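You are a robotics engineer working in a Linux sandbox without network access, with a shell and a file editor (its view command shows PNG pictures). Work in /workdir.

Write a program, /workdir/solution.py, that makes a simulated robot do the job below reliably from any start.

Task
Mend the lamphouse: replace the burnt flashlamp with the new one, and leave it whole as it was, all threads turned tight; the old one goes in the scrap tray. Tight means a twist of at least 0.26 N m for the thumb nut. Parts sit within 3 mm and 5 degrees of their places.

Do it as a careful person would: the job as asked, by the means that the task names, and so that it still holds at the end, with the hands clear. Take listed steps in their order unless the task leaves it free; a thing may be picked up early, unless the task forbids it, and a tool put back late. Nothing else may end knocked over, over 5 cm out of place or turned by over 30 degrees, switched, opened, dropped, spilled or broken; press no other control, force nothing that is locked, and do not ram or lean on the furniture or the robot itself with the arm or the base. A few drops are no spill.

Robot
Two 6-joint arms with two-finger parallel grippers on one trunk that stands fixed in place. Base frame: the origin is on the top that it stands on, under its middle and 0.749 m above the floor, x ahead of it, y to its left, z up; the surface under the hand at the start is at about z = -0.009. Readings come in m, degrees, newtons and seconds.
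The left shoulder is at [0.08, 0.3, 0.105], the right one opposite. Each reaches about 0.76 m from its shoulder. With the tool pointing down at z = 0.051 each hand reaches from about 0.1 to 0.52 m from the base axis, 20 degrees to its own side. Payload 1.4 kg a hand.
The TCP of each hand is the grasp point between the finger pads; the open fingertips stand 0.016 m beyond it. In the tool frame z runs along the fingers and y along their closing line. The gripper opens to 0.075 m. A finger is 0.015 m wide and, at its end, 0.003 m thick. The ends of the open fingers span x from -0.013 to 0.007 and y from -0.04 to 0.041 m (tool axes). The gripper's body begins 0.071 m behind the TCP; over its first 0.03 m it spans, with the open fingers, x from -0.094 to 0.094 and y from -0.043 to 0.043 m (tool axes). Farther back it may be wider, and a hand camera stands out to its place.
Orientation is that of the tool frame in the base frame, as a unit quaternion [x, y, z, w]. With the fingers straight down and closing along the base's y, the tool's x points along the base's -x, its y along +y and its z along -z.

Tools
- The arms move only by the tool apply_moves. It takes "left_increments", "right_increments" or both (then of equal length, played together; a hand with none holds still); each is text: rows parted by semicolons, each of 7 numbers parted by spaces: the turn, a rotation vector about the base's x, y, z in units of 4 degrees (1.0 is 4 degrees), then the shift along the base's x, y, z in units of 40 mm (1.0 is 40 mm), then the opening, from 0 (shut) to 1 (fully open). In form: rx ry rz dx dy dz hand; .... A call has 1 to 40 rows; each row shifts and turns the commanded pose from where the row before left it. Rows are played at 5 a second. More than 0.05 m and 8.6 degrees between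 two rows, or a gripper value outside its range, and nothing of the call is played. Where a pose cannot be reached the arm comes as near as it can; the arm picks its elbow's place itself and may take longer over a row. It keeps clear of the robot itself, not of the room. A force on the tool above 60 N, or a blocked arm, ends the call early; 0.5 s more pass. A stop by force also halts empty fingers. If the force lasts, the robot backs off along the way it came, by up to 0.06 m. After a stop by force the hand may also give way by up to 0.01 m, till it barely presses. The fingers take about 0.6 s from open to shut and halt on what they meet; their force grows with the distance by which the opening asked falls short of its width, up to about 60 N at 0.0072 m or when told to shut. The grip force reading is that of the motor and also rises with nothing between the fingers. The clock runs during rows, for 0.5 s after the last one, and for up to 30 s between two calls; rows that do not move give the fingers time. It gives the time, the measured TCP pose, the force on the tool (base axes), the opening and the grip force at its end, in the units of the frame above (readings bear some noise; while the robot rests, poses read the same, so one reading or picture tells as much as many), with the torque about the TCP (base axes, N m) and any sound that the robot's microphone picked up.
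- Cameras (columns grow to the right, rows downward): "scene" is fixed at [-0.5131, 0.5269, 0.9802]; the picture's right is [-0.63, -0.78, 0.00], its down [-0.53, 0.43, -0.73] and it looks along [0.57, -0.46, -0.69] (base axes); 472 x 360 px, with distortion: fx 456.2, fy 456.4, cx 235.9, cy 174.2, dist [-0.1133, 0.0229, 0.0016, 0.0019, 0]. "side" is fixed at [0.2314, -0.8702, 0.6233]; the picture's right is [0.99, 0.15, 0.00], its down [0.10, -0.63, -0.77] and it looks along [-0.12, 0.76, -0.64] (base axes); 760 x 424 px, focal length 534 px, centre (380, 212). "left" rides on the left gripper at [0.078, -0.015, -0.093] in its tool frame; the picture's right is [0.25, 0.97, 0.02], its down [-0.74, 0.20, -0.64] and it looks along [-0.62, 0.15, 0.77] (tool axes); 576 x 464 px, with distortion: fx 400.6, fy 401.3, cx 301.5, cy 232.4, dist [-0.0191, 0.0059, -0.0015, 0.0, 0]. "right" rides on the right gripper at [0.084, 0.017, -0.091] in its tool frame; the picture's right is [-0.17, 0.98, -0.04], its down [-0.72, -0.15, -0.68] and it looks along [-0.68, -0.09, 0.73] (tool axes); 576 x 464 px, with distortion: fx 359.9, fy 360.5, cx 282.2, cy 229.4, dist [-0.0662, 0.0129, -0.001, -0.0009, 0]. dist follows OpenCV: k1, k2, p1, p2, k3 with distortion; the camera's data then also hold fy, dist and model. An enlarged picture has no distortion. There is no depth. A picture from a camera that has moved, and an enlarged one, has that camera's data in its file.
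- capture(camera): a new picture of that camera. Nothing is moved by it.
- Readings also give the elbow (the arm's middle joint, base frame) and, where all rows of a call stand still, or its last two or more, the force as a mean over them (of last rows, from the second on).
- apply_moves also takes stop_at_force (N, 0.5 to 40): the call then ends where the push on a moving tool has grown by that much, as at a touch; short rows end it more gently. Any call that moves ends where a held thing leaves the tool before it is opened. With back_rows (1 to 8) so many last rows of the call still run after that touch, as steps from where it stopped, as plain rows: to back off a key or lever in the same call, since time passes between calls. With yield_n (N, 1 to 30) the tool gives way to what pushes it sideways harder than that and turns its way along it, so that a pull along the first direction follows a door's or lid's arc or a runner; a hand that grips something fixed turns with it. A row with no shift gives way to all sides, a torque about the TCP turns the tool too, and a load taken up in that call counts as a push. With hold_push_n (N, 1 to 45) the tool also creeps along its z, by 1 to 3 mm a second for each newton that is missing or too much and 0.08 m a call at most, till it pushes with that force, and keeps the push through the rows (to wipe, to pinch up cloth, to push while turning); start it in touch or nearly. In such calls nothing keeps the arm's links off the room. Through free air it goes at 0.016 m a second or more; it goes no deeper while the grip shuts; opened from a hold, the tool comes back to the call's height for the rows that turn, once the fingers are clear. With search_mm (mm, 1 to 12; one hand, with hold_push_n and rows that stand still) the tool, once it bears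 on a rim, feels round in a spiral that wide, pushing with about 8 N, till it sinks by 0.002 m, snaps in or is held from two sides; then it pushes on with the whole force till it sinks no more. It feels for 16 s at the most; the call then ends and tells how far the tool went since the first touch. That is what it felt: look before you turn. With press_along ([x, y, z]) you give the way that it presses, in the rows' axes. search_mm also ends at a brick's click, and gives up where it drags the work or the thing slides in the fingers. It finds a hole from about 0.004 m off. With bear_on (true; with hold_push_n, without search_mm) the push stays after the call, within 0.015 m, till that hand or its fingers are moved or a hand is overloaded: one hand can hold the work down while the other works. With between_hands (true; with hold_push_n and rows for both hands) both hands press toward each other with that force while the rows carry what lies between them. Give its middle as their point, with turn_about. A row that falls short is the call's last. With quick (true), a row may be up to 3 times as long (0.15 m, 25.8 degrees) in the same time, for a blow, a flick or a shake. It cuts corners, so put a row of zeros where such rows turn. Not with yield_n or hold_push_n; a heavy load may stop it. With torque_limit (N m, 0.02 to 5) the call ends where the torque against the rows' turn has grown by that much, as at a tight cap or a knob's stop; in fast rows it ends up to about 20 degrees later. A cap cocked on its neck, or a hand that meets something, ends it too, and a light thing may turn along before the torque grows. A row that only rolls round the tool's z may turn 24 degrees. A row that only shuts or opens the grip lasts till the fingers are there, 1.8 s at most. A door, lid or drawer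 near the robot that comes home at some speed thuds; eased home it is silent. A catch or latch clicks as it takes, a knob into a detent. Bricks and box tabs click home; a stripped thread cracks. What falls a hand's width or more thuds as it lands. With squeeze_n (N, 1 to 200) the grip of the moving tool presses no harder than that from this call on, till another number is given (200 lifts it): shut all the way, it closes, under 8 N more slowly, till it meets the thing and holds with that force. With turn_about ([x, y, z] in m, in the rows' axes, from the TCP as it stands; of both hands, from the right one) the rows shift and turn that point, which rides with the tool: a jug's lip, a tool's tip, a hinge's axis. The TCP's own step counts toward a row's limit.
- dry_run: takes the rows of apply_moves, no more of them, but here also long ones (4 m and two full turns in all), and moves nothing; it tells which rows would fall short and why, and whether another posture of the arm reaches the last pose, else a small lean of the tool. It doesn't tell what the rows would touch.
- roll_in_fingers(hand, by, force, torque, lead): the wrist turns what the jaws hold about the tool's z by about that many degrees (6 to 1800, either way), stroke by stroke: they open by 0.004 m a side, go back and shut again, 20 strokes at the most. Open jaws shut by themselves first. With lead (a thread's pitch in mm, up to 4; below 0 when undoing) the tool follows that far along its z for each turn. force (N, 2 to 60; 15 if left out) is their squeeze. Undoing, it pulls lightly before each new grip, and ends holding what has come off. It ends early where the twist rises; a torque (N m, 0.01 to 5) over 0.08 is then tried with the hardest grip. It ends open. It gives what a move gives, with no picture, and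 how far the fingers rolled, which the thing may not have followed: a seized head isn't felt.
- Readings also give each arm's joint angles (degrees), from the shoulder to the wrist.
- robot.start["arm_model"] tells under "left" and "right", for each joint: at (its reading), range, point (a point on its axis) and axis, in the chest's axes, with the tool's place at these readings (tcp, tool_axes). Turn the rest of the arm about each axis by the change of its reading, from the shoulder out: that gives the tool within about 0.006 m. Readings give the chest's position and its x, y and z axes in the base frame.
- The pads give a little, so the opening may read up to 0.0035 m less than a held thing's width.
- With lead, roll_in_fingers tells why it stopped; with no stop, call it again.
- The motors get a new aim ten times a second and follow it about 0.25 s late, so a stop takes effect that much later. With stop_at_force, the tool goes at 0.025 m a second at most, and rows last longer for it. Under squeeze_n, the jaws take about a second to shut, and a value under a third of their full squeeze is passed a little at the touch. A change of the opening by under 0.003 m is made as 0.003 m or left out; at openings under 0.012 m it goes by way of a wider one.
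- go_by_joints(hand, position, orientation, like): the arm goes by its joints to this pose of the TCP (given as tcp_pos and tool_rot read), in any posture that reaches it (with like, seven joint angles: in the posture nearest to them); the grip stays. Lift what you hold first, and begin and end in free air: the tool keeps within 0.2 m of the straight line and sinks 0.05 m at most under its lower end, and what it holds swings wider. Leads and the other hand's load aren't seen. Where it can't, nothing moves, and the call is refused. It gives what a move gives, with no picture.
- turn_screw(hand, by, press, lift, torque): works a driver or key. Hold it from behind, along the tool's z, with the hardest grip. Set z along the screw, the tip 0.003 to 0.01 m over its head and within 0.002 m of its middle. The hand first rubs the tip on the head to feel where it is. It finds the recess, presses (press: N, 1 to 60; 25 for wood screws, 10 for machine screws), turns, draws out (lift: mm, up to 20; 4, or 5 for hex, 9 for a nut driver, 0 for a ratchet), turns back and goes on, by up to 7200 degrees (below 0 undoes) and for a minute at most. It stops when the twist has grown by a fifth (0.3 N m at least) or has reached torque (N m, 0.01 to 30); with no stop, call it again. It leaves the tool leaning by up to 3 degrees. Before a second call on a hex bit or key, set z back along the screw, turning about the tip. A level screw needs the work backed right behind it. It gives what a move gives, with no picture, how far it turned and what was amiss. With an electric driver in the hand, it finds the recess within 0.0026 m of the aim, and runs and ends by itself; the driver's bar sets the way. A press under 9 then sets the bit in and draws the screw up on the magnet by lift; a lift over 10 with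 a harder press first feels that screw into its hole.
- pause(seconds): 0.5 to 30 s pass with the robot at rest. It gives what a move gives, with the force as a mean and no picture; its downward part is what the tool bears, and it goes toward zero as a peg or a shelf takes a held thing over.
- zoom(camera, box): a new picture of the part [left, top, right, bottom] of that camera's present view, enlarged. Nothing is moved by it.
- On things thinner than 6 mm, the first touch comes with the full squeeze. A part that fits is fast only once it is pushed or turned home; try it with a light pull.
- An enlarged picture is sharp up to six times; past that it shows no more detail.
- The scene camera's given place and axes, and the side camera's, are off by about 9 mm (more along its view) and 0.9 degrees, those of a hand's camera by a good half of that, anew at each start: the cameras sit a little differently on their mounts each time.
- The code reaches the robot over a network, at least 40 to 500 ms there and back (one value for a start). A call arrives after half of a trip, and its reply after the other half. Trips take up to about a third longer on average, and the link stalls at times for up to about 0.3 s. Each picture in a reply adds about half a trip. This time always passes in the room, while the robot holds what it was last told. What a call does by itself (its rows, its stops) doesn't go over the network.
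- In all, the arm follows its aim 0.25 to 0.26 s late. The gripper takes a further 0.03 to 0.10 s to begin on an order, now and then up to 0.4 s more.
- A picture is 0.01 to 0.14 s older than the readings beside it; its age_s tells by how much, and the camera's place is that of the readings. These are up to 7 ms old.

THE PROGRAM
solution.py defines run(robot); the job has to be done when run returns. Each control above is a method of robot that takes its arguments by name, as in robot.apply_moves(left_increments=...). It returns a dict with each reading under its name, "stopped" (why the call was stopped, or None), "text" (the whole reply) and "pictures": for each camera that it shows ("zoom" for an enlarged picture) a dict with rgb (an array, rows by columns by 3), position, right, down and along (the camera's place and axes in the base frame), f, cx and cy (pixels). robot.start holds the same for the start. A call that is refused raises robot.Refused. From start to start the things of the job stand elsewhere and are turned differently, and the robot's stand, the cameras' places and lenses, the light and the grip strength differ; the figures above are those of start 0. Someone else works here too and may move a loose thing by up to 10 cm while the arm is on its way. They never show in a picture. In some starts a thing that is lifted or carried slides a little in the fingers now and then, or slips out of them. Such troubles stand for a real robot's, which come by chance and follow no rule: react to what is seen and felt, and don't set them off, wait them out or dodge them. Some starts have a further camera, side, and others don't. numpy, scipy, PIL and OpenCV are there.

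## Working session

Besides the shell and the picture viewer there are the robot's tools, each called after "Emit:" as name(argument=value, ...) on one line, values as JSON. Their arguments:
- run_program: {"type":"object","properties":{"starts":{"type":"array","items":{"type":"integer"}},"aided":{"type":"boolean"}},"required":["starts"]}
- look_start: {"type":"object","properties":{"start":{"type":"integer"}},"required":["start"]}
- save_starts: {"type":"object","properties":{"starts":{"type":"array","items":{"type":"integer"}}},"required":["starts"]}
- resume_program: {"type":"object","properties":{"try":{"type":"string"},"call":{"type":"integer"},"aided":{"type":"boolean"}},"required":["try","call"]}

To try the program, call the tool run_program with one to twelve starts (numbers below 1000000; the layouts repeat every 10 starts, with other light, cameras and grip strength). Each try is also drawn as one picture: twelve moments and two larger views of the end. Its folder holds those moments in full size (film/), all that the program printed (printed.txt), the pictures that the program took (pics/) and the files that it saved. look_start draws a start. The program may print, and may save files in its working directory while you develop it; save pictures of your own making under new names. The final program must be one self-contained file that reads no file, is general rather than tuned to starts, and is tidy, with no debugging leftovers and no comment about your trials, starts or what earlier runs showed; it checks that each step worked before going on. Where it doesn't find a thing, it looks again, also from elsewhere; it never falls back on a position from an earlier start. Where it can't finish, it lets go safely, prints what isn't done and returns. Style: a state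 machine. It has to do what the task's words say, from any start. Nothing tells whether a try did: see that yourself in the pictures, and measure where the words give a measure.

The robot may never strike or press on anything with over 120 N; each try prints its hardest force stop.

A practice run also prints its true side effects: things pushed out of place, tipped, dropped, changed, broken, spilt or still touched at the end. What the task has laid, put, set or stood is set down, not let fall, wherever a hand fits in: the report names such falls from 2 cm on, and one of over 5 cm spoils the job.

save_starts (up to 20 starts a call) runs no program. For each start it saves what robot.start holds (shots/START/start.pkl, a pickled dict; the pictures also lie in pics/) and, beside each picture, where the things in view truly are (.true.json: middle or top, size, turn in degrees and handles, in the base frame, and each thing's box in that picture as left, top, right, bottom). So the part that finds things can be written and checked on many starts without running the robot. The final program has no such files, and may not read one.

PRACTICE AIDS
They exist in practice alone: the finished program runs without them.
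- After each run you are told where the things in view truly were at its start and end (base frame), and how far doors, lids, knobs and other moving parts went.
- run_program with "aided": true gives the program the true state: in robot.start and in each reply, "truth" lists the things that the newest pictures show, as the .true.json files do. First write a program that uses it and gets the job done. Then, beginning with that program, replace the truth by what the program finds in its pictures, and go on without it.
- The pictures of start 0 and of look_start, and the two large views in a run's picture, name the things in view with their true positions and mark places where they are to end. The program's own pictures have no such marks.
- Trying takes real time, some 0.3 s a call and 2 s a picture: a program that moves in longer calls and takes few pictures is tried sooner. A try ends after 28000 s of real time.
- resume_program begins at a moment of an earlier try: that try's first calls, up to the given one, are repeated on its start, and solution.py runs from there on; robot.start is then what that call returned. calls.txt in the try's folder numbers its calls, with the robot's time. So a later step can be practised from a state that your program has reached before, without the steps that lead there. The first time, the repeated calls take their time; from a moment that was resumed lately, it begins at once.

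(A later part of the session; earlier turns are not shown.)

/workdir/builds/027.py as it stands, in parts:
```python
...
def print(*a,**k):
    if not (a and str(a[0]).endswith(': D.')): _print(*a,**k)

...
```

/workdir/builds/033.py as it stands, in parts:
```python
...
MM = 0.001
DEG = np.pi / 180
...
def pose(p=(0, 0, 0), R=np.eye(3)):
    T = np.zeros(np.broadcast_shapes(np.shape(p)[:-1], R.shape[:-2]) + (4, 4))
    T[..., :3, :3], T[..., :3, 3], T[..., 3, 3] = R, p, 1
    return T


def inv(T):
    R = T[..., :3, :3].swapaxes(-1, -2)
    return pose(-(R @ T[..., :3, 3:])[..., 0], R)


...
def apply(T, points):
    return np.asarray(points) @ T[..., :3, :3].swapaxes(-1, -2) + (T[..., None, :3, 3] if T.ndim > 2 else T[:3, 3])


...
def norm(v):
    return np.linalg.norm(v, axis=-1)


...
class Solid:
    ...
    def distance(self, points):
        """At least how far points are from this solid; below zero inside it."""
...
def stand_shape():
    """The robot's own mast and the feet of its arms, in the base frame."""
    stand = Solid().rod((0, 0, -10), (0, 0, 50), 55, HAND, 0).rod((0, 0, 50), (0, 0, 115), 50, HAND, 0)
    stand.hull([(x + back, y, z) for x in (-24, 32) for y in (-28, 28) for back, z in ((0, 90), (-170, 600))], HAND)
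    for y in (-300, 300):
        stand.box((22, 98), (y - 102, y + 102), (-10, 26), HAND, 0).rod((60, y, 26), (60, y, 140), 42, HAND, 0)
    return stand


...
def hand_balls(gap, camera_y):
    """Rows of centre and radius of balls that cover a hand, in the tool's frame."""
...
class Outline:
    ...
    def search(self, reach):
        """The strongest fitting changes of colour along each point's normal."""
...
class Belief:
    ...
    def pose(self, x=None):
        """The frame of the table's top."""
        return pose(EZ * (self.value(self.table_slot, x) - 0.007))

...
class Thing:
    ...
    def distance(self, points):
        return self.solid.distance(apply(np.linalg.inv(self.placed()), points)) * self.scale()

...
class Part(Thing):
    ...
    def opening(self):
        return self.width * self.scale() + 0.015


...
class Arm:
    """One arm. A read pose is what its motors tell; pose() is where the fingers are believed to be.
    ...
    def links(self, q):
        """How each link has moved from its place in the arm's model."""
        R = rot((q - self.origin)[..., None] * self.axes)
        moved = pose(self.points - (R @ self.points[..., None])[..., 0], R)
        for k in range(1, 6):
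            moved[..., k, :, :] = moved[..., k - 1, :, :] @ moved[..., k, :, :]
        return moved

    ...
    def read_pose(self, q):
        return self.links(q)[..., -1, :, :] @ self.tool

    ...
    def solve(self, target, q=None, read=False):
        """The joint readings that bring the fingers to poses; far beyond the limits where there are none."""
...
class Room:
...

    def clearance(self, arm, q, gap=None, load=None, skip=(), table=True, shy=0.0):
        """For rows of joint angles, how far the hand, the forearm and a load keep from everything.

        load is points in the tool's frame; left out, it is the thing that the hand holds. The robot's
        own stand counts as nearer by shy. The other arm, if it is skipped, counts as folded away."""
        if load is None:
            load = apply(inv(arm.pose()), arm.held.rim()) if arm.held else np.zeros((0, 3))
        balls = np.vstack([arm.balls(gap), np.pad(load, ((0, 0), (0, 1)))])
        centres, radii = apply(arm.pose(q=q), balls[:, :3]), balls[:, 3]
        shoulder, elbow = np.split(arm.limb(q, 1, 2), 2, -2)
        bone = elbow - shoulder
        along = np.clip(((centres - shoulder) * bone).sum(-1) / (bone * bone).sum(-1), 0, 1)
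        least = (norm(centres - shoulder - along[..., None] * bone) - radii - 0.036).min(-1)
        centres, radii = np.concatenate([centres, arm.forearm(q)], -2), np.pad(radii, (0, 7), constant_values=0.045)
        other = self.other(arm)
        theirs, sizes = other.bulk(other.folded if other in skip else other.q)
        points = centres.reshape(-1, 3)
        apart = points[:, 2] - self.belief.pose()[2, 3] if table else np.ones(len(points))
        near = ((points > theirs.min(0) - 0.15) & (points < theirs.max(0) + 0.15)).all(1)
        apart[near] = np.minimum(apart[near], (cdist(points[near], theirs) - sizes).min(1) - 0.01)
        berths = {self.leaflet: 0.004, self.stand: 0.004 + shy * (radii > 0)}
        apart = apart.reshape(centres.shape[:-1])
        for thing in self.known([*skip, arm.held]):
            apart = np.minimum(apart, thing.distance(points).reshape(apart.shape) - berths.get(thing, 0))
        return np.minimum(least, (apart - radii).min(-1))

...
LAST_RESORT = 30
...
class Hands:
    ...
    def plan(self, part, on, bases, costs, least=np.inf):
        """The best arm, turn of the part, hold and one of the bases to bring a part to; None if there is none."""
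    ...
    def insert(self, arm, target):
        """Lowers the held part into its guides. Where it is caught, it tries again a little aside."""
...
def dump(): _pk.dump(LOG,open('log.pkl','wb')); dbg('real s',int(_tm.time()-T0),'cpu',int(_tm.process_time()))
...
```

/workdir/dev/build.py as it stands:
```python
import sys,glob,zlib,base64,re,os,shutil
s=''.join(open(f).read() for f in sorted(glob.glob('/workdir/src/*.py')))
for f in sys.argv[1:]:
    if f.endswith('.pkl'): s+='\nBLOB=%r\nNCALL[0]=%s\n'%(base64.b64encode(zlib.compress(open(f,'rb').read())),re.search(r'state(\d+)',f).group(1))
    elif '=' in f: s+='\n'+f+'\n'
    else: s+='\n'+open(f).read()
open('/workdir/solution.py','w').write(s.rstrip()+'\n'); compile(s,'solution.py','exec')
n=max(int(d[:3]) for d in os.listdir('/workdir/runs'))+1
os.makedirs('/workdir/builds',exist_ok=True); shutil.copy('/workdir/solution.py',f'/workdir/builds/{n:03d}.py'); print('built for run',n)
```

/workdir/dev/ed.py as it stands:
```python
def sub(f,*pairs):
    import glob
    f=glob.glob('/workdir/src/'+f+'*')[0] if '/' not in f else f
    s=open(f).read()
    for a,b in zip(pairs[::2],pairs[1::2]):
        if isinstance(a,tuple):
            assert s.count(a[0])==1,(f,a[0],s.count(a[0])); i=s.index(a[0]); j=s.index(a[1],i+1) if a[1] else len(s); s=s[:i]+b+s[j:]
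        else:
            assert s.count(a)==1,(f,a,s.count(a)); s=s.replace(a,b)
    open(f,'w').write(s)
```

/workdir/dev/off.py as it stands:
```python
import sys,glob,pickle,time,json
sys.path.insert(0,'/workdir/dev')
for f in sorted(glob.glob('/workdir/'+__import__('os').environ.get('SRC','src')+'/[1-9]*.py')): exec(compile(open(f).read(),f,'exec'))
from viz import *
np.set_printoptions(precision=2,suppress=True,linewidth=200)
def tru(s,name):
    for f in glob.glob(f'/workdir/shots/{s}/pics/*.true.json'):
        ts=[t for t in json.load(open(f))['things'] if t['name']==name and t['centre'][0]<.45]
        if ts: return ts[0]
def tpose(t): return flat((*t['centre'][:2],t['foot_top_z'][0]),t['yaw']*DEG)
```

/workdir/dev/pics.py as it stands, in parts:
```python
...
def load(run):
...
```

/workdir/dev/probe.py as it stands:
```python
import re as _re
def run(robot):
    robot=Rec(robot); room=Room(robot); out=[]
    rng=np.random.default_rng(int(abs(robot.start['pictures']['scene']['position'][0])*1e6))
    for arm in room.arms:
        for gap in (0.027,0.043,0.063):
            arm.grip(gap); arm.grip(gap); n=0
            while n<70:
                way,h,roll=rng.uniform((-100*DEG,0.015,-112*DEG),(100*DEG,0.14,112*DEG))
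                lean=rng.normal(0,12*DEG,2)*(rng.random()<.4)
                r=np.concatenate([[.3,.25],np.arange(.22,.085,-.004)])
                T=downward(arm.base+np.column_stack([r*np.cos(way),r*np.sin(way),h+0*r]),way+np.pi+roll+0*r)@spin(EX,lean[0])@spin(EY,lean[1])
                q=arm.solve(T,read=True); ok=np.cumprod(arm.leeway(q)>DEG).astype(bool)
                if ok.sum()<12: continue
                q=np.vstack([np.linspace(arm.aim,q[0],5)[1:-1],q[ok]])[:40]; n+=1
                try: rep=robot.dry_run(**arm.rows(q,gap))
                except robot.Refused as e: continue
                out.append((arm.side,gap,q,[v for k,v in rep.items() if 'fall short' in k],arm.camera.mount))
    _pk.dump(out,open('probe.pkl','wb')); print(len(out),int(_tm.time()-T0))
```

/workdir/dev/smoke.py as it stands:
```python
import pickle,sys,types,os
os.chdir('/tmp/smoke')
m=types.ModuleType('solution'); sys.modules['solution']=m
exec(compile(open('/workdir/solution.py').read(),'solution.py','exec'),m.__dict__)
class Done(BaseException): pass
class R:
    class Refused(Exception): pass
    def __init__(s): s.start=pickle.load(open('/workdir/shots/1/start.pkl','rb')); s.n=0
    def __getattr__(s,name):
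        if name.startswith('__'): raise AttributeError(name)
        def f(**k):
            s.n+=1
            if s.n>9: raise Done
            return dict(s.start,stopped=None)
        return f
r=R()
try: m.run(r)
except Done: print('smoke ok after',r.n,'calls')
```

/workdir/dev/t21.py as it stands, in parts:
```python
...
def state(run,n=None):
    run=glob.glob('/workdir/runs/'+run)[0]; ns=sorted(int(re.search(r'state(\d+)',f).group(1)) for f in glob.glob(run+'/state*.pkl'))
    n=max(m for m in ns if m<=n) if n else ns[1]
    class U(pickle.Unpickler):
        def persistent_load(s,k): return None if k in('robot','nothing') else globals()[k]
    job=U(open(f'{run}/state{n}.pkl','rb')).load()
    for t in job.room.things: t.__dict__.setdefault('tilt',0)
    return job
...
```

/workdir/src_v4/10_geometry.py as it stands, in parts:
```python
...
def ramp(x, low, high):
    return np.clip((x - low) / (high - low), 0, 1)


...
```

```bash
cd /workdir/dev; cat > t28.py <<'E'
from t21 import *
import collections
np.set_printoptions(precision=0,suppress=True,linewidth=220)
j=state('032_start92',418); R=j.room
P=[p for f in glob.glob('/workdir/runs/033*/probe.pkl') for p in pickle.load(open(f,'rb'))]
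kinds=collections.Counter(); B=[]; F=[]
for side,gap,q,rep,mount in P:
    a=R.arms[side=='right']
    if not rep: F+= [(a,gap,x,mount) for x in q[4:]]; kinds['free']+=1; continue
    k=int(re.search(r'row (\d+)',rep[0]).group(1))-1; why=re.search(r': ([^;]*)',rep[0]).group(1); kinds[why,k>5]+=1
    if k>5 and 'body' in why: B.append((a,gap,q[k],mount)); F+=[(a,gap,x,mount) for x in q[4:k]]
def balls(e):
    a,gap,q,mount=e; b=hand_balls(gap,mount[1,3]); return apply(a.read_pose(q),b[:,:3]),b
if __name__=='__main__':
  print(kinds,len(B),len(F))
  rows=[]
  for e in B:
    a,gap,q,mount=e; c,b=balls(e); s=R.stand.distance(c)-b[:,3]; m=s.argmin(); L=a.links(q)
    sh,el=apply(L[1],a.points[1:3]); bone=el-sh; t=np.clip((c-sh)@bone/(bone@bone),0,1); d=norm(c-sh-t[:,None]*bone)-b[:,3]-.036
    rows.append((s[m]/MM,d.min()/MM,m,(c[m]-a.base)[2]/MM,gap/MM))
  rows=np.array(rows); pickle.dump(rows,open('/tmp/rows.pkl','wb'))
  for m in np.unique(rows[:,2]):
    for lo,hi in((-99,60),(60,400)):
      r=rows[(rows[:,2]==m)&(rows[:,3]>lo)&(rows[:,3]<=hi)]
      if len(r)>3: print(b[int(m)]/MM,lo,len(r),'stand',np.percentile(r[:,0],[0,10,50,90,100]),'bone',np.percentile(r[:,1],[0,10,50,90,100]))
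E
python3 t28.py
```

```text
Counter({("the arm would meet the robot's body", True): 847, 'free': 311, ("the arm would meet the robot's body", False): 102}) 847 33569
[  3. -32.  17.   3.] -99 33 stand [-4.  0.  7. 21. 23.] bone [-16.   5.  21.  33.  41.]
[ -7. -32.  15.   3.] -99 9 stand [-4. -3. 10. 24. 25.] bone [ 4. 11. 23. 35. 36.]
[  3. -32.   6.   5.] -99 5 stand [-5. -4.  1.  9. 10.] bone [ 3.  4.  6. 24. 33.]
[-10. -32.   6.   5.] -99 5 stand [ 1.  5. 12. 13. 13.] bone [ 4.  8. 23. 24. 24.]
[  3. -34.  -8.   6.] -99 9 stand [-2.  1.  8. 13. 15.] bone [ 0.  2. 14. 32. 33.]
[-22. -34.  -8.   6.] -99 12 stand [ 1.  1.  5. 13. 17.] bone [ 7. 13. 23. 35. 40.]
[  0. -38. -28.  10.] -99 9 stand [ 1.  3.  9. 14. 17.] bone [-6. -3. 18. 40. 45.]
[  0. -38. -28.  10.] 60 8 stand [ 6.  6. 12. 16. 16.] bone [ 4.  5.  8.  9. 10.]
[-38. -38. -28.  10.] -99 4 stand [ 8. 10. 16. 19. 19.] bone [ 5.  6. 12. 28. 33.]
[ -2. -44. -56.  17.] 60 101 stand [-5.  0. 12. 19. 35.] bone [-18.   3.   6.   9.  13.]
[-32. -44. -56.  17.] 60 14 stand [ 0.  4. 14. 22. 22.] bone [ 1.  3.  5. 12. 13.]
[ 3. 32. 17.  3.] -99 33 stand [-4.  1. 12. 23. 26.] bone [-3.  7. 28. 39. 55.]
[ 3. 32. 17.  3.] 60 4 stand [29. 31. 36. 42. 44.] bone [-20. -19. -17. -13. -11.]
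[-7. 32. 15.  3.] -99 7 stand [ 1.  3.  9. 13. 16.] bone [-5. -1.  6. 30. 40.]
[ 3. 32.  6.  5.] -99 17 stand [-6. -4.  5. 10. 14.] bone [ 2.  5. 25. 35. 39.]
[-10.  32.   6.   5.] -99 4 stand [-0.  0.  8. 17. 18.] bone [ 7.  7. 16. 24. 24.]
[ 3. 34. -8.  6.] -99 14 stand [-1.  1.  7. 10. 11.] bone [-9.  1. 34. 42. 47.]
[-10.  34.  -8.   6.] -99 4 stand [1. 1. 1. 2. 2.] bone [12. 14. 23. 27. 27.]
[-22.  34.  -8.   6.] -99 6 stand [-0.  3. 12. 16. 18.] bone [ 9.  9. 23. 35. 39.]
[  0.  38. -28.  10.] 60 10 stand [-0.  7. 12. 13. 16.] bone [ 6.  6.  8. 10. 11.]
[-38.  38. -28.  10.] -99 4 stand [ 4.  5.  8. 12. 14.] bone [ 0.  3. 12. 16. 18.]
[ -2.  44. -56.  17.] 60 108 stand [-7.  2. 12. 18. 23.] bone [-1.  3.  6. 10. 13.]
[-32.  44. -56.  17.] 60 17 stand [ 1.  1.  8. 20. 21.] bone [-1.  4.  5.  7.  7.]
[-42. -22. -80.  28.] 60 5 stand [ 7.  7. 11. 11. 12.] bone [-3. -1.  4.  4.  4.]
[-42.  22. -80.  28.] 60 6 stand [-5. -1.  4. 17. 21.] bone [3. 4. 5. 7. 7.]
[-10. -22. -80.  28.] 60 56 stand [-6.  0. 11. 18. 37.] bone [-17.  -2.   5.   8.  12.]
[-10.  22. -80.  28.] 60 48 stand [-11.   1.  10.  21.  42.] bone [-23. -15.   5.   9.  10.]
[ -44.    0. -160.   40.] 60 7 stand [-8. -1.  7. 15. 17.] bone [-4. -2.  0.  5.  6.]
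[  88.   15. -102.   24.] 60 267 stand [-21.  -8.   4.  21.  37.] bone [-21. -16.  -7.   6.  23.]
```

```bash
cd /workdir/dev; cat > t29.py <<'E'
from t28 import *
from scipy.optimize import least_squares
def prep(S):
    C=[];Rr=[];SH=[];EL=[];AX=[]
    for e in S:
        a=e[0]; c,b=balls(e); L=a.links(e[2]); sh,el=apply(L[1],a.points[1:3])
        C.append(c-a.base);Rr.append(b[:,3]);SH.append(sh-a.base);EL.append(el-a.base);AX.append(L[1][:3,:3]@a.axes[1])
    return [np.array(x) for x in(C,Rr,SH,EL,AX)]
def seg(c,a,b):
    a=a[:,None];b=b[:,None]; t=np.clip(((c-a)*(b-a)).sum(-1)/(((b-a)**2).sum(-1)+1e-12),0,1); return norm(c-a-t[...,None]*(b-a))
def model(p,D,parts=False):
    C,Rr,SH,EL,AX=D; p=p*MM; Rr=Rr.copy(); Rr[:,-1]=p[0]
    d=[seg(C,SH,EL)-p[1],seg(C,SH-p[2]*AX,SH+p[2]*AX)-p[3],norm(np.maximum(np.abs(C)-(.038,.102,.026),0))-p[4],seg(C,0*SH,0*SH+(0,0,.06))-p[5]]
    d=(np.array(d)-Rr).min(-1)/MM
    return d if parts else d.min(0)
D=prep(B)
for name,free_,p0 in(('all',[0,1,2,3,4,5],[24,36,10,40,20,45]),('nomotor',[0,1,4],[24,36,0,0,20,0]),('ball',[0,1,3,4],[24,30,0,42,20,0]),('cur',[4],[24,36,0,0,20,0])):
    p0=np.array(p0,float)
    def f(x): p=p0.copy(); p[free_]=x; return model(p,D)+2
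    s=least_squares(f,p0[free_],loss='soft_l1',f_scale=2); p=p0.copy(); p[free_]=s.x; r=model(p,D)
    print(name,p,np.percentile(r,[0,1,10,50,90,99,100]),np.bincount(model(p,D,True).argmin(0)))
    if name=='ball':
        ev,free=pickle.load(open('/workdir/data/selfcol.pkl','rb'))
        print(model(p,prep([(R.arms[e[2]=='right'],e[4],e[3]*DEG,R.arms[e[2]=='right'].camera.mount) for e in ev])))
        k=np.argsort(-r)[:12]
        for i in k: print(r[i].round(),B[i][0].side,B[i][1],B[i][2]/DEG,D[0][i][-1]/MM,B[i][3][:3,3]/MM)
E
python3 t29.py
```

```text
all [17. 32. -0. 44. 11. 45.] [-16. -13.  -8.  -2.   5.  16.  19.] [134 549 164]
nomotor [10. 44.  0.  0. 11.  0.] [-16. -14.  -9.  -2.   5.  15.  19.] [685   0 162]
ball [17. 32.  0. 44. 11.  0.] [-16. -13.  -8.  -2.   5.  16.  19.] [132 551 164]
[175.   0.  18.  26.   4.   2.   1.   2.   0.  -0.]
19.0 left 0.063 [-94. -21. 133.  81. 107. 114.] [ 75. 212. 136.] [ 76. -17. -90.]
18.0 right 0.027 [-133.  -16.  136.   74.   73.   17.] [ 22. -81. 203.] [ 82.  18. -94.]
18.0 left 0.043 [-105.  -26.  136.   70.   90.   43.] [ 77.  91. 176.] [ 78. -10. -92.]
17.0 right 0.027 [ 56. -18. 134.  78.  93.  69.] [-39. 166. 170.] [ 84.  14. -93.]
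17.0 left 0.063 [-85. -23. 135.  68.  90.  33.] [ 86.  54. 175.] [ 74. -11. -90.]
17.0 left 0.063 [ 55. -18. 134.  75.  90.  15.] [-21. -59. 190.] [ 76. -17. -90.]
17.0 right 0.063 [ 82. -22. 134.  68.  90. -25.] [ 49.  39. 175.] [ 84.  14. -93.]
16.0 left 0.063 [-73. -26. 136.  68.  91. -49.] [-70.  90. 175.] [ 74. -11. -90.]
16.0 right 0.063 [-60. -29. 138.  71.  90. -78.] [ -59. -147.  175.] [ 82.  18. -94.]
15.0 right 0.043 [-76. -25. 136.  69.  90. -48.] [-72. -79. 173.] [ 84.  14. -93.]
15.0 right 0.027 [ 39. -28. 139.  69.  90. -31.] [ 55. -26. 168.] [ 75.  15. -88.]
15.0 right 0.063 [-79. -12. 131.  72.  86. -57.] [ -77. -113.  172.] [ 75.  15. -88.]
cur [24. 36.  0.  0. 12.  0.] [-23. -19. -13.   3.   9.  15.  18.] [661   0 186]
```

```bash
cd /workdir/dev; cat > t30.py <<'E'
exec(open('t29.py').read().split('D=prep(B)')[0])
ev,free=pickle.load(open('/workdir/data/selfcol.pkl','rb'))
free=[f for f in free if f[3][2]>115 and f[0]>'018']
D=prep([(R.arms[e[2]=='right'],e[4],e[3]*DEG,R.arms[e[2]=='right'].camera.mount) for e in free])
r=model(np.array([24,36,0,44,-99,0.]),D)
by=collections.defaultdict(dict)
for f,x in zip(free,r):
    d=by[int(f[0].split('start')[1])%10,f[2][0]]
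    if x<d.get(f[0],(22,))[0]: d[f[0]]=(round(x),f[1])
for k in sorted(by):
    if by[k]: print(k,sorted((v,n) for n,v in by[k].items())[:7])
print(np.percentile(model(np.array([24,36,0,44,4,0.]),prep(B)),[0,1,10,25,50,75,90,99,100]))
E
python3 t30.py
```

```text
(0, 'l') [((13, 471), '020_start50')]
(0, 'r') [((8, 422), '026_start60'), ((14, 175), '030_start90'), ((22, 753), '022_start60'), ((22, 775), '018_start40')]
(1, 'l') [((-4, 1107), '032_start101'), ((3, 535), '031_start91'), ((4, 367), '030_start81'), ((6, 210), '020_start51'), ((7, 184), '018_start41'), ((7, 226), '027_start61'), ((7, 244), '022_start61')]
(2, 'l') [((-7, 434), '032_start92'), ((-6, 412), '032_start102'), ((1, 397), '026_start62'), ((7, 367), '020_start52'), ((8, 356), '020_start62'), ((8, 409), '026_start52'), ((9, 389), '018_start42')]
(2, 'r') [((3, 352), '032_start92'), ((3, 612), '020_start62')]
(3, 'l') [((1, 803), '022_start53'), ((1, 824), '022_start63'), ((1, 939), '032_start103'), ((1, 969), '020_start53'), ((3, 224), '030_start93'), ((4, 226), '030_start63'), ((5, 768), '018_start43')]
(4, 'l') [((18, 630), '018_start34'), ((20, 143), '020_start54'), ((21, 1030), '032_start104')]
(5, 'l') [((16, 249), '018_start45'), ((17, 407), '032_start105'), ((17, 419), '032_start95'), ((21, 178), '026_start55')]
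(6, 'l') [((13, 328), '026_start56'), ((21, 398), '018_start46')]
(7, 'l') [((18, 769), '020_start57'), ((19, 855), '022_start67'), ((19, 867), '018_start47'), ((20, 147), '019_start47')]
(8, 'l') [((5, 449), '018_start8'), ((9, 455), '020_start58'), ((10, 1092), '025_start48'), ((15, 452), '018_start48'), ((22, 446), '022_start68')]
(9, 'l') [((22, 562), '032_start99')]
(9, 'r') [((19, 411), '032_start99')]
[-23. -19. -14.  -7.  -3.   0.   5.  21.  26.]
```

```bash
cd /workdir; grep -n "def ramp" -A4 src/10_geometry.py; grep -n "clearance(" src/*.py | cut -c1-170; python3 - <<'E'
exec(open('/workdir/dev/ed.py').read())
sub('60','table=True, shy=0.0):','table=True, shy=(0, 0)):',
'''The robot's
        own stand counts as nearer by shy. The other arm, if it is skipped, counts as folded away."""''',
'''The robot's stand and
        its upper arm count as nearer by the two lengths in shy. The other arm, if skipped, counts as folded away."""',
'''        least = (norm(centres - shoulder - along[..., None] * bone) - radii - 0.036).min(-1)
''','''        girth = 0.036 + 0.008 * ramp(along, 0.15, 0) + shy[1]
        least = (norm(centres - shoulder - along[..., None] * bone) - radii - girth).min(-1)
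''','0.004 + shy * (radii > 0)','0.004 + shy[0] * (radii > 0)')
sub('80','''            clear = self.room.clearance(arm, q, part.opening(), load, skip, False, 0.018 * (on is self.belief)).min(0)
''','''            shy = np.array([0.018 * (on is self.belief), 0]) + 0.004 * min(arm.refusals, 3)
            clear = self.room.clearance(arm, q, part.opening(), load, skip, False, shy).min(0)
''')
sub('50','''        self.aim, self.asked = self.q, self.gap
''','''        self.aim, self.asked, self.refusals = self.q, self.gap, 0
''','''                self.aim, self.adrift = self.q, True
''','''                self.aim, self.adrift = self.q, True
                self.refusals += not reply["stopped"]
''','''        return any("fall short" in key for key in reply)
''','''        short = any("fall short" in key for key in reply)
        self.refusals += short
        return short
''','''so they come to rest short of their aim."""''','''so they come to rest short of their aim. The robot refuses moves that come
    near its own body; the more refusals there have been, the wider a berth the arm gives it."""''')
sub('90','''            self.state, self.failures = self.state + 1, 0
''','''            self.state, self.failures = self.state + 1, 0
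            for arm in self.room.arms:
                arm.refusals = 0
''')
E
cd dev; python3 fake.py - 0 1 2 3 > /tmp/f1 2>&1 & cd /workdir/dev; python3 fake.py - 5 6 7 8 9 > /tmp/f2 2>&1; wait; cat /tmp/f1 /tmp/f2 | cut -c1-330
```

```text
111:def ramp(x, low, high):
112-    return np.clip((x - low) / (high - low), 0, 1)
113-
114-
115-def combinations(*choices):
src/60_room.py:98:    def clearance(self, arm, q, gap=None, load=None, skip=(), table=True, shy=0.0):
src/60_room.py:135:        at_ends = self.clearance(arm, ends)
src/60_room.py:142:        nodes = np.vstack([ends, nodes[self.clearance(arm, nodes) > margin + 0.004]])
src/60_room.py:161:                    clear = self.clearance(arm, np.linspace(nodes[a], nodes[b], 2 * len(rows) + 1))
src/60_room.py:186:        goal = q[np.argmax(np.minimum(self.clearance(arm, q), 0.035) - 0.01 * np.abs(way - 60 * DEG) - 0.05 * reach)]
src/70_eyes.py:96:        some = some[self.room.clearance(arm, postures[some]) > (0.02 if self.vantages[arm] else 0.03)][:30]
src/80_hands.py:52:            clear = self.room.clearance(arm, q, part.opening(), load, skip, False, 0.018 * (on is self.belief)).min(0)
0 None 0 ok sim 889s cpu 27s clear 12 rows 1233 strokeR250 strokeL210 plate:R0 hood:R0 hlamp:R0 hlamp:L-8 hood:R0 plate:R0 nut:L0 nut:R0
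1 None 1 ok sim 801s cpu 17s clear 11 rows 891 strokeL255 strokeL260 plate:L0 hood:L8 hlamp:L0 hlamp:L0 hood:L8 plate:L0 nut:L0 nut:L0
2 None 2 ok sim 912s cpu 26s clear 6 rows 1304 strokeR250 strokeL190 plate:L0 hood:R0 hlamp:R0 hlamp:L0 hood:R0 plate:L-8 nut:L0 nut:R0
3 None 3 ok sim 832s cpu 18s clear 6 rows 952 strokeL200 strokeL260 plate:L0 hood:L0 hlamp:L0 hlamp:L0 hood:L0 plate:L0 nut:L0 nut:L0
5 None 5 ok sim 827s cpu 21s clear 10 rows 999 strokeL240 strokeL250 plate:L0 hood:L0 hlamp:R0 hlamp:L0 hood:L0 plate:L0 nut:L0 nut:L0
6 None 6 ok sim 820s cpu 21s clear 8 rows 965 strokeL240 strokeL250 plate:L0 hood:L0 hlamp:R-8 hlamp:L0 hood:L0 plate:L0 nut:L0 nut:L0
7 None 7 ok sim 852s cpu 19s clear 0 rows 1005 route left c=0 rows=13 0.5s strokeL185 route left c=0 rows=6 0.2s strokeL255 plate:L-16 hood:R0 hlamp:R0 hlamp:L-8 hood:R0 plate:L-16 nut:L0 nut:L0
8 None 8 ok sim 821s cpu 17s clear 9 rows 888 strokeL235 strokeL245 plate:L-8 hood:L0 hlamp:R0 hlamp:L8 hood:L0 plate:L-8 nut:L0 nut:L0
9 None 9 ok sim 807s cpu 14s clear 10 rows 906 strokeL245 strokeL250 plate:L0 hood:L-16 hlamp:L0 hlamp:L0 hood:L-16 plate:L0 nut:L0 nut:L0  File "<stdin>", line 30
    ''')
    ^
SyntaxError: unterminated triple-quoted string literal (detected at line 30)
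```

```bash
cd /workdir; cat > /tmp/e.py <<'E'
exec(open('/workdir/dev/ed.py').read())
sub('60','table=True, shy=0.0):','table=True, shy=(0, 0)):',
"The robot's\n        own stand counts as nearer by shy. The other arm, if it is skipped, counts as folded away.",
"The robot's stand and\n        its upper arm count as nearer by the two lengths in shy. The other arm, if skipped, counts as folded away.",
'''        least = (norm(centres - shoulder - along[..., None] * bone) - radii - 0.036).min(-1)
''','''        girth = 0.036 + 0.008 * ramp(along, 0.15, 0) + shy[1]
        least = (norm(centres - shoulder - along[..., None] * bone) - radii - girth).min(-1)
''','0.004 + shy * (radii > 0)','0.004 + shy[0] * (radii > 0)')
sub('80','''            clear = self.room.clearance(arm, q, part.opening(), load, skip, False, 0.018 * (on is self.belief)).min(0)
''','''            shy = np.array([0.018 * (on is self.belief), 0]) + 0.004 * min(arm.refusals, 3)
            clear = self.room.clearance(arm, q, part.opening(), load, skip, False, shy).min(0)
''')
sub('50','''        self.aim, self.asked = self.q, self.gap
''','''        self.aim, self.asked, self.refusals = self.q, self.gap, 0
''','''                self.aim, self.adrift = self.q, True
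''','''                self.aim, self.adrift = self.q, True
                self.refusals += not reply["stopped"]
''','''        return any("fall short" in key for key in reply)
''','''        short = any("fall short" in key for key in reply)
        self.refusals += short
        return short
''',"so they come to rest short of their aim.","so they come to rest short of their aim. The robot refuses moves that come\n    near its own body; the more refusals there have been, the wider a berth the arm gives it.")
sub('90','''            self.state, self.failures = self.state + 1, 0
''','''            self.state, self.failures = self.state + 1, 0
            for arm in self.room.arms:
                arm.refusals = 0
''')
E
python3 /tmp/e.py; cd dev; SLIP=1 python3 fake.py - 0 1 2 3 > /tmp/f1 2>&1 & cd /workdir/dev; SLIP=1 python3 fake.py - 5 6 7 8 9 > /tmp/f2 2>&1; wait; cat /tmp/f1 /tmp/f2 | cut -c1-400; python3 - <<'E'
import sys; sys.path.insert(0,'/workdir/dev')
from t21 import *
Arm.refusals=0
for run in ('032_start92','032_start102'):
    j=state(run,410); R=j.room; R.arms[1].folded=R.arms[0].folded; j.hands.mishaps=[]; p=R.new_lamp
    for n in range(4):
        R.arms[0].refusals=n; pl=j.hands.plan(p,R.body,p.seat@p.turns,0,LAST_RESORT)
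        print(run,n,pl and (pl[0].side,(pl[0].solve(p.pose()@pl[1]@inv(pl[2]))/DEG).round()))
E
```

```text
0 None 0 ok sim 1089s cpu 31s clear 12 rows 1601 braceL55/57mm braceR55/47mm strokeR250 strokeL210 plate:R-8 hood:R0 hlamp:R0 hlamp:L-8 hood:R0 plate:R-8 nut:L0 nut:R0 braceR55/47mm braceL65/44mm braceR55/47mm braceL60/51mm braceR55/47mm
1 None 1 ok sim 951s cpu 24s clear 7 rows 1300 braceL55/37mm strokeL255 strokeL260 plate:L0 hood:L8 hlamp:L0 hlamp:L0 hood:L8 plate:L0 nut:L0 nut:L0 braceL55/35mm braceL50/42mm
2 None 2 ok sim 1122s cpu 42s clear 8 rows 1747 braceL55/60mm braceR85/55mm strokeR250 strokeL190 plate:L-8 hood:R0 route right c=8 rows=42 2.0s hlamp:R0 hlamp:L0 hood:R0 plate:L-8 nut:L0 nut:R0 braceR60/48mm braceL50/57mm braceR60/48mm braceL50/58mm braceR60/48mm
3 None 3 ok sim 1083s cpu 29s clear 9 rows 1539 braceL65/38mm braceR55/52mm strokeL200 strokeL260 plate:L0 hood:L0 hlamp:L0 hlamp:L0 hood:L0 plate:L0 nut:L0 nut:L0 braceR55/54mm braceL50/48mm braceR55/54mm braceL50/49mm braceR55/54mm
5 None 5 ok sim 1087s cpu 32s clear 9 rows 1601 braceL50/42mm braceR60/29mm strokeL240 strokeL250 plate:L0 hood:R0 route right c=9 rows=33 2.5s hlamp:R0 hlamp:L0 hood:R0 route right c=15 rows=31 2.3s plate:L0 nut:L0 nut:L0 braceR50/36mm braceL50/40mm braceR50/36mm braceL50/40mm braceR50/36mm
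6 None 6 ok sim 1064s cpu 32s clear 9 rows 1556 braceL60/57mm braceR60/51mm strokeL240 strokeL250 plate:L0 hood:L-16 hlamp:R-8 hlamp:L0 hood:L-16 plate:L0 nut:L0 nut:L0 braceR65/51mm braceL60/44mm braceR60/51mm braceL60/44mm braceR60/51mm
7 None 7 ok sim 1092s cpu 32s clear 0 rows 1531 braceL55/50mm braceR75/30mm strokeL185 route left c=0 rows=14 0.4s strokeL255 plate:L-16 hood:R0 hlamp:R0 hlamp:L-8 hood:R0 plate:L-16 nut:L0 nut:L0 braceR50/45mm braceL55/50mm braceR60/45mm braceL55/50mm braceR60/45mm
8 None 8 ok sim 1111s cpu 32s clear 12 rows 1593 braceL55/53mm braceR40/48mm strokeL235 strokeL245 plate:L0 hood:R0 route right c=12 rows=27 2.4s hlamp:R0 hlamp:L8 hood:R0 plate:L0 nut:L0 nut:L0 braceR40/48mm braceL55/53mm braceR40/48mm braceL55/53mm braceR40/48mm
9 None 9 ok sim 1081s cpu 23s clear 12 rows 1620 braceL75/56mm braceR55/54mm strokeL245 strokeL250 plate:L0 hood:L-16 hlamp:L0 hlamp:L0 hood:L-16 plate:L0 nut:L0 nut:L0 braceR55/54mm braceL60/58mm braceR55/54mm braceL60/59mm braceR55/54mm
032_start92 0 ('left', array([ 13.,  -8., 138.,  61.,  77., -39.]))
032_start92 1 ('left', array([ 13.,  -8., 138.,  61.,  77., -39.]))
032_start92 2 ('left', array([ 13.,  -8., 138.,  61.,  77., -39.]))
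032_start92 3 ('left', array([ 17.,  -1., 134.,  64.,  81., -36.]))
032_start102 0 ('left', array([ 13.,  -8., 138.,  61.,  77., -40.]))
032_start102 1 ('left', array([ 13.,  -8., 138.,  61.,  77., -40.]))
032_start102 2 ('left', array([ 13.,  -8., 138.,  61.,  77., -40.]))
032_start102 3 ('left', array([ 13.,  -8., 138.,  61.,  77., -40.]))
```

```bash
cd /workdir; python3 dev/build.py dev/hooks.py && python3 dev/smoke.py | tail -3
```

```text
built for run 34
sim 0.0 calls 9 real 0 cpu 0
smoke ok after 10 calls
```

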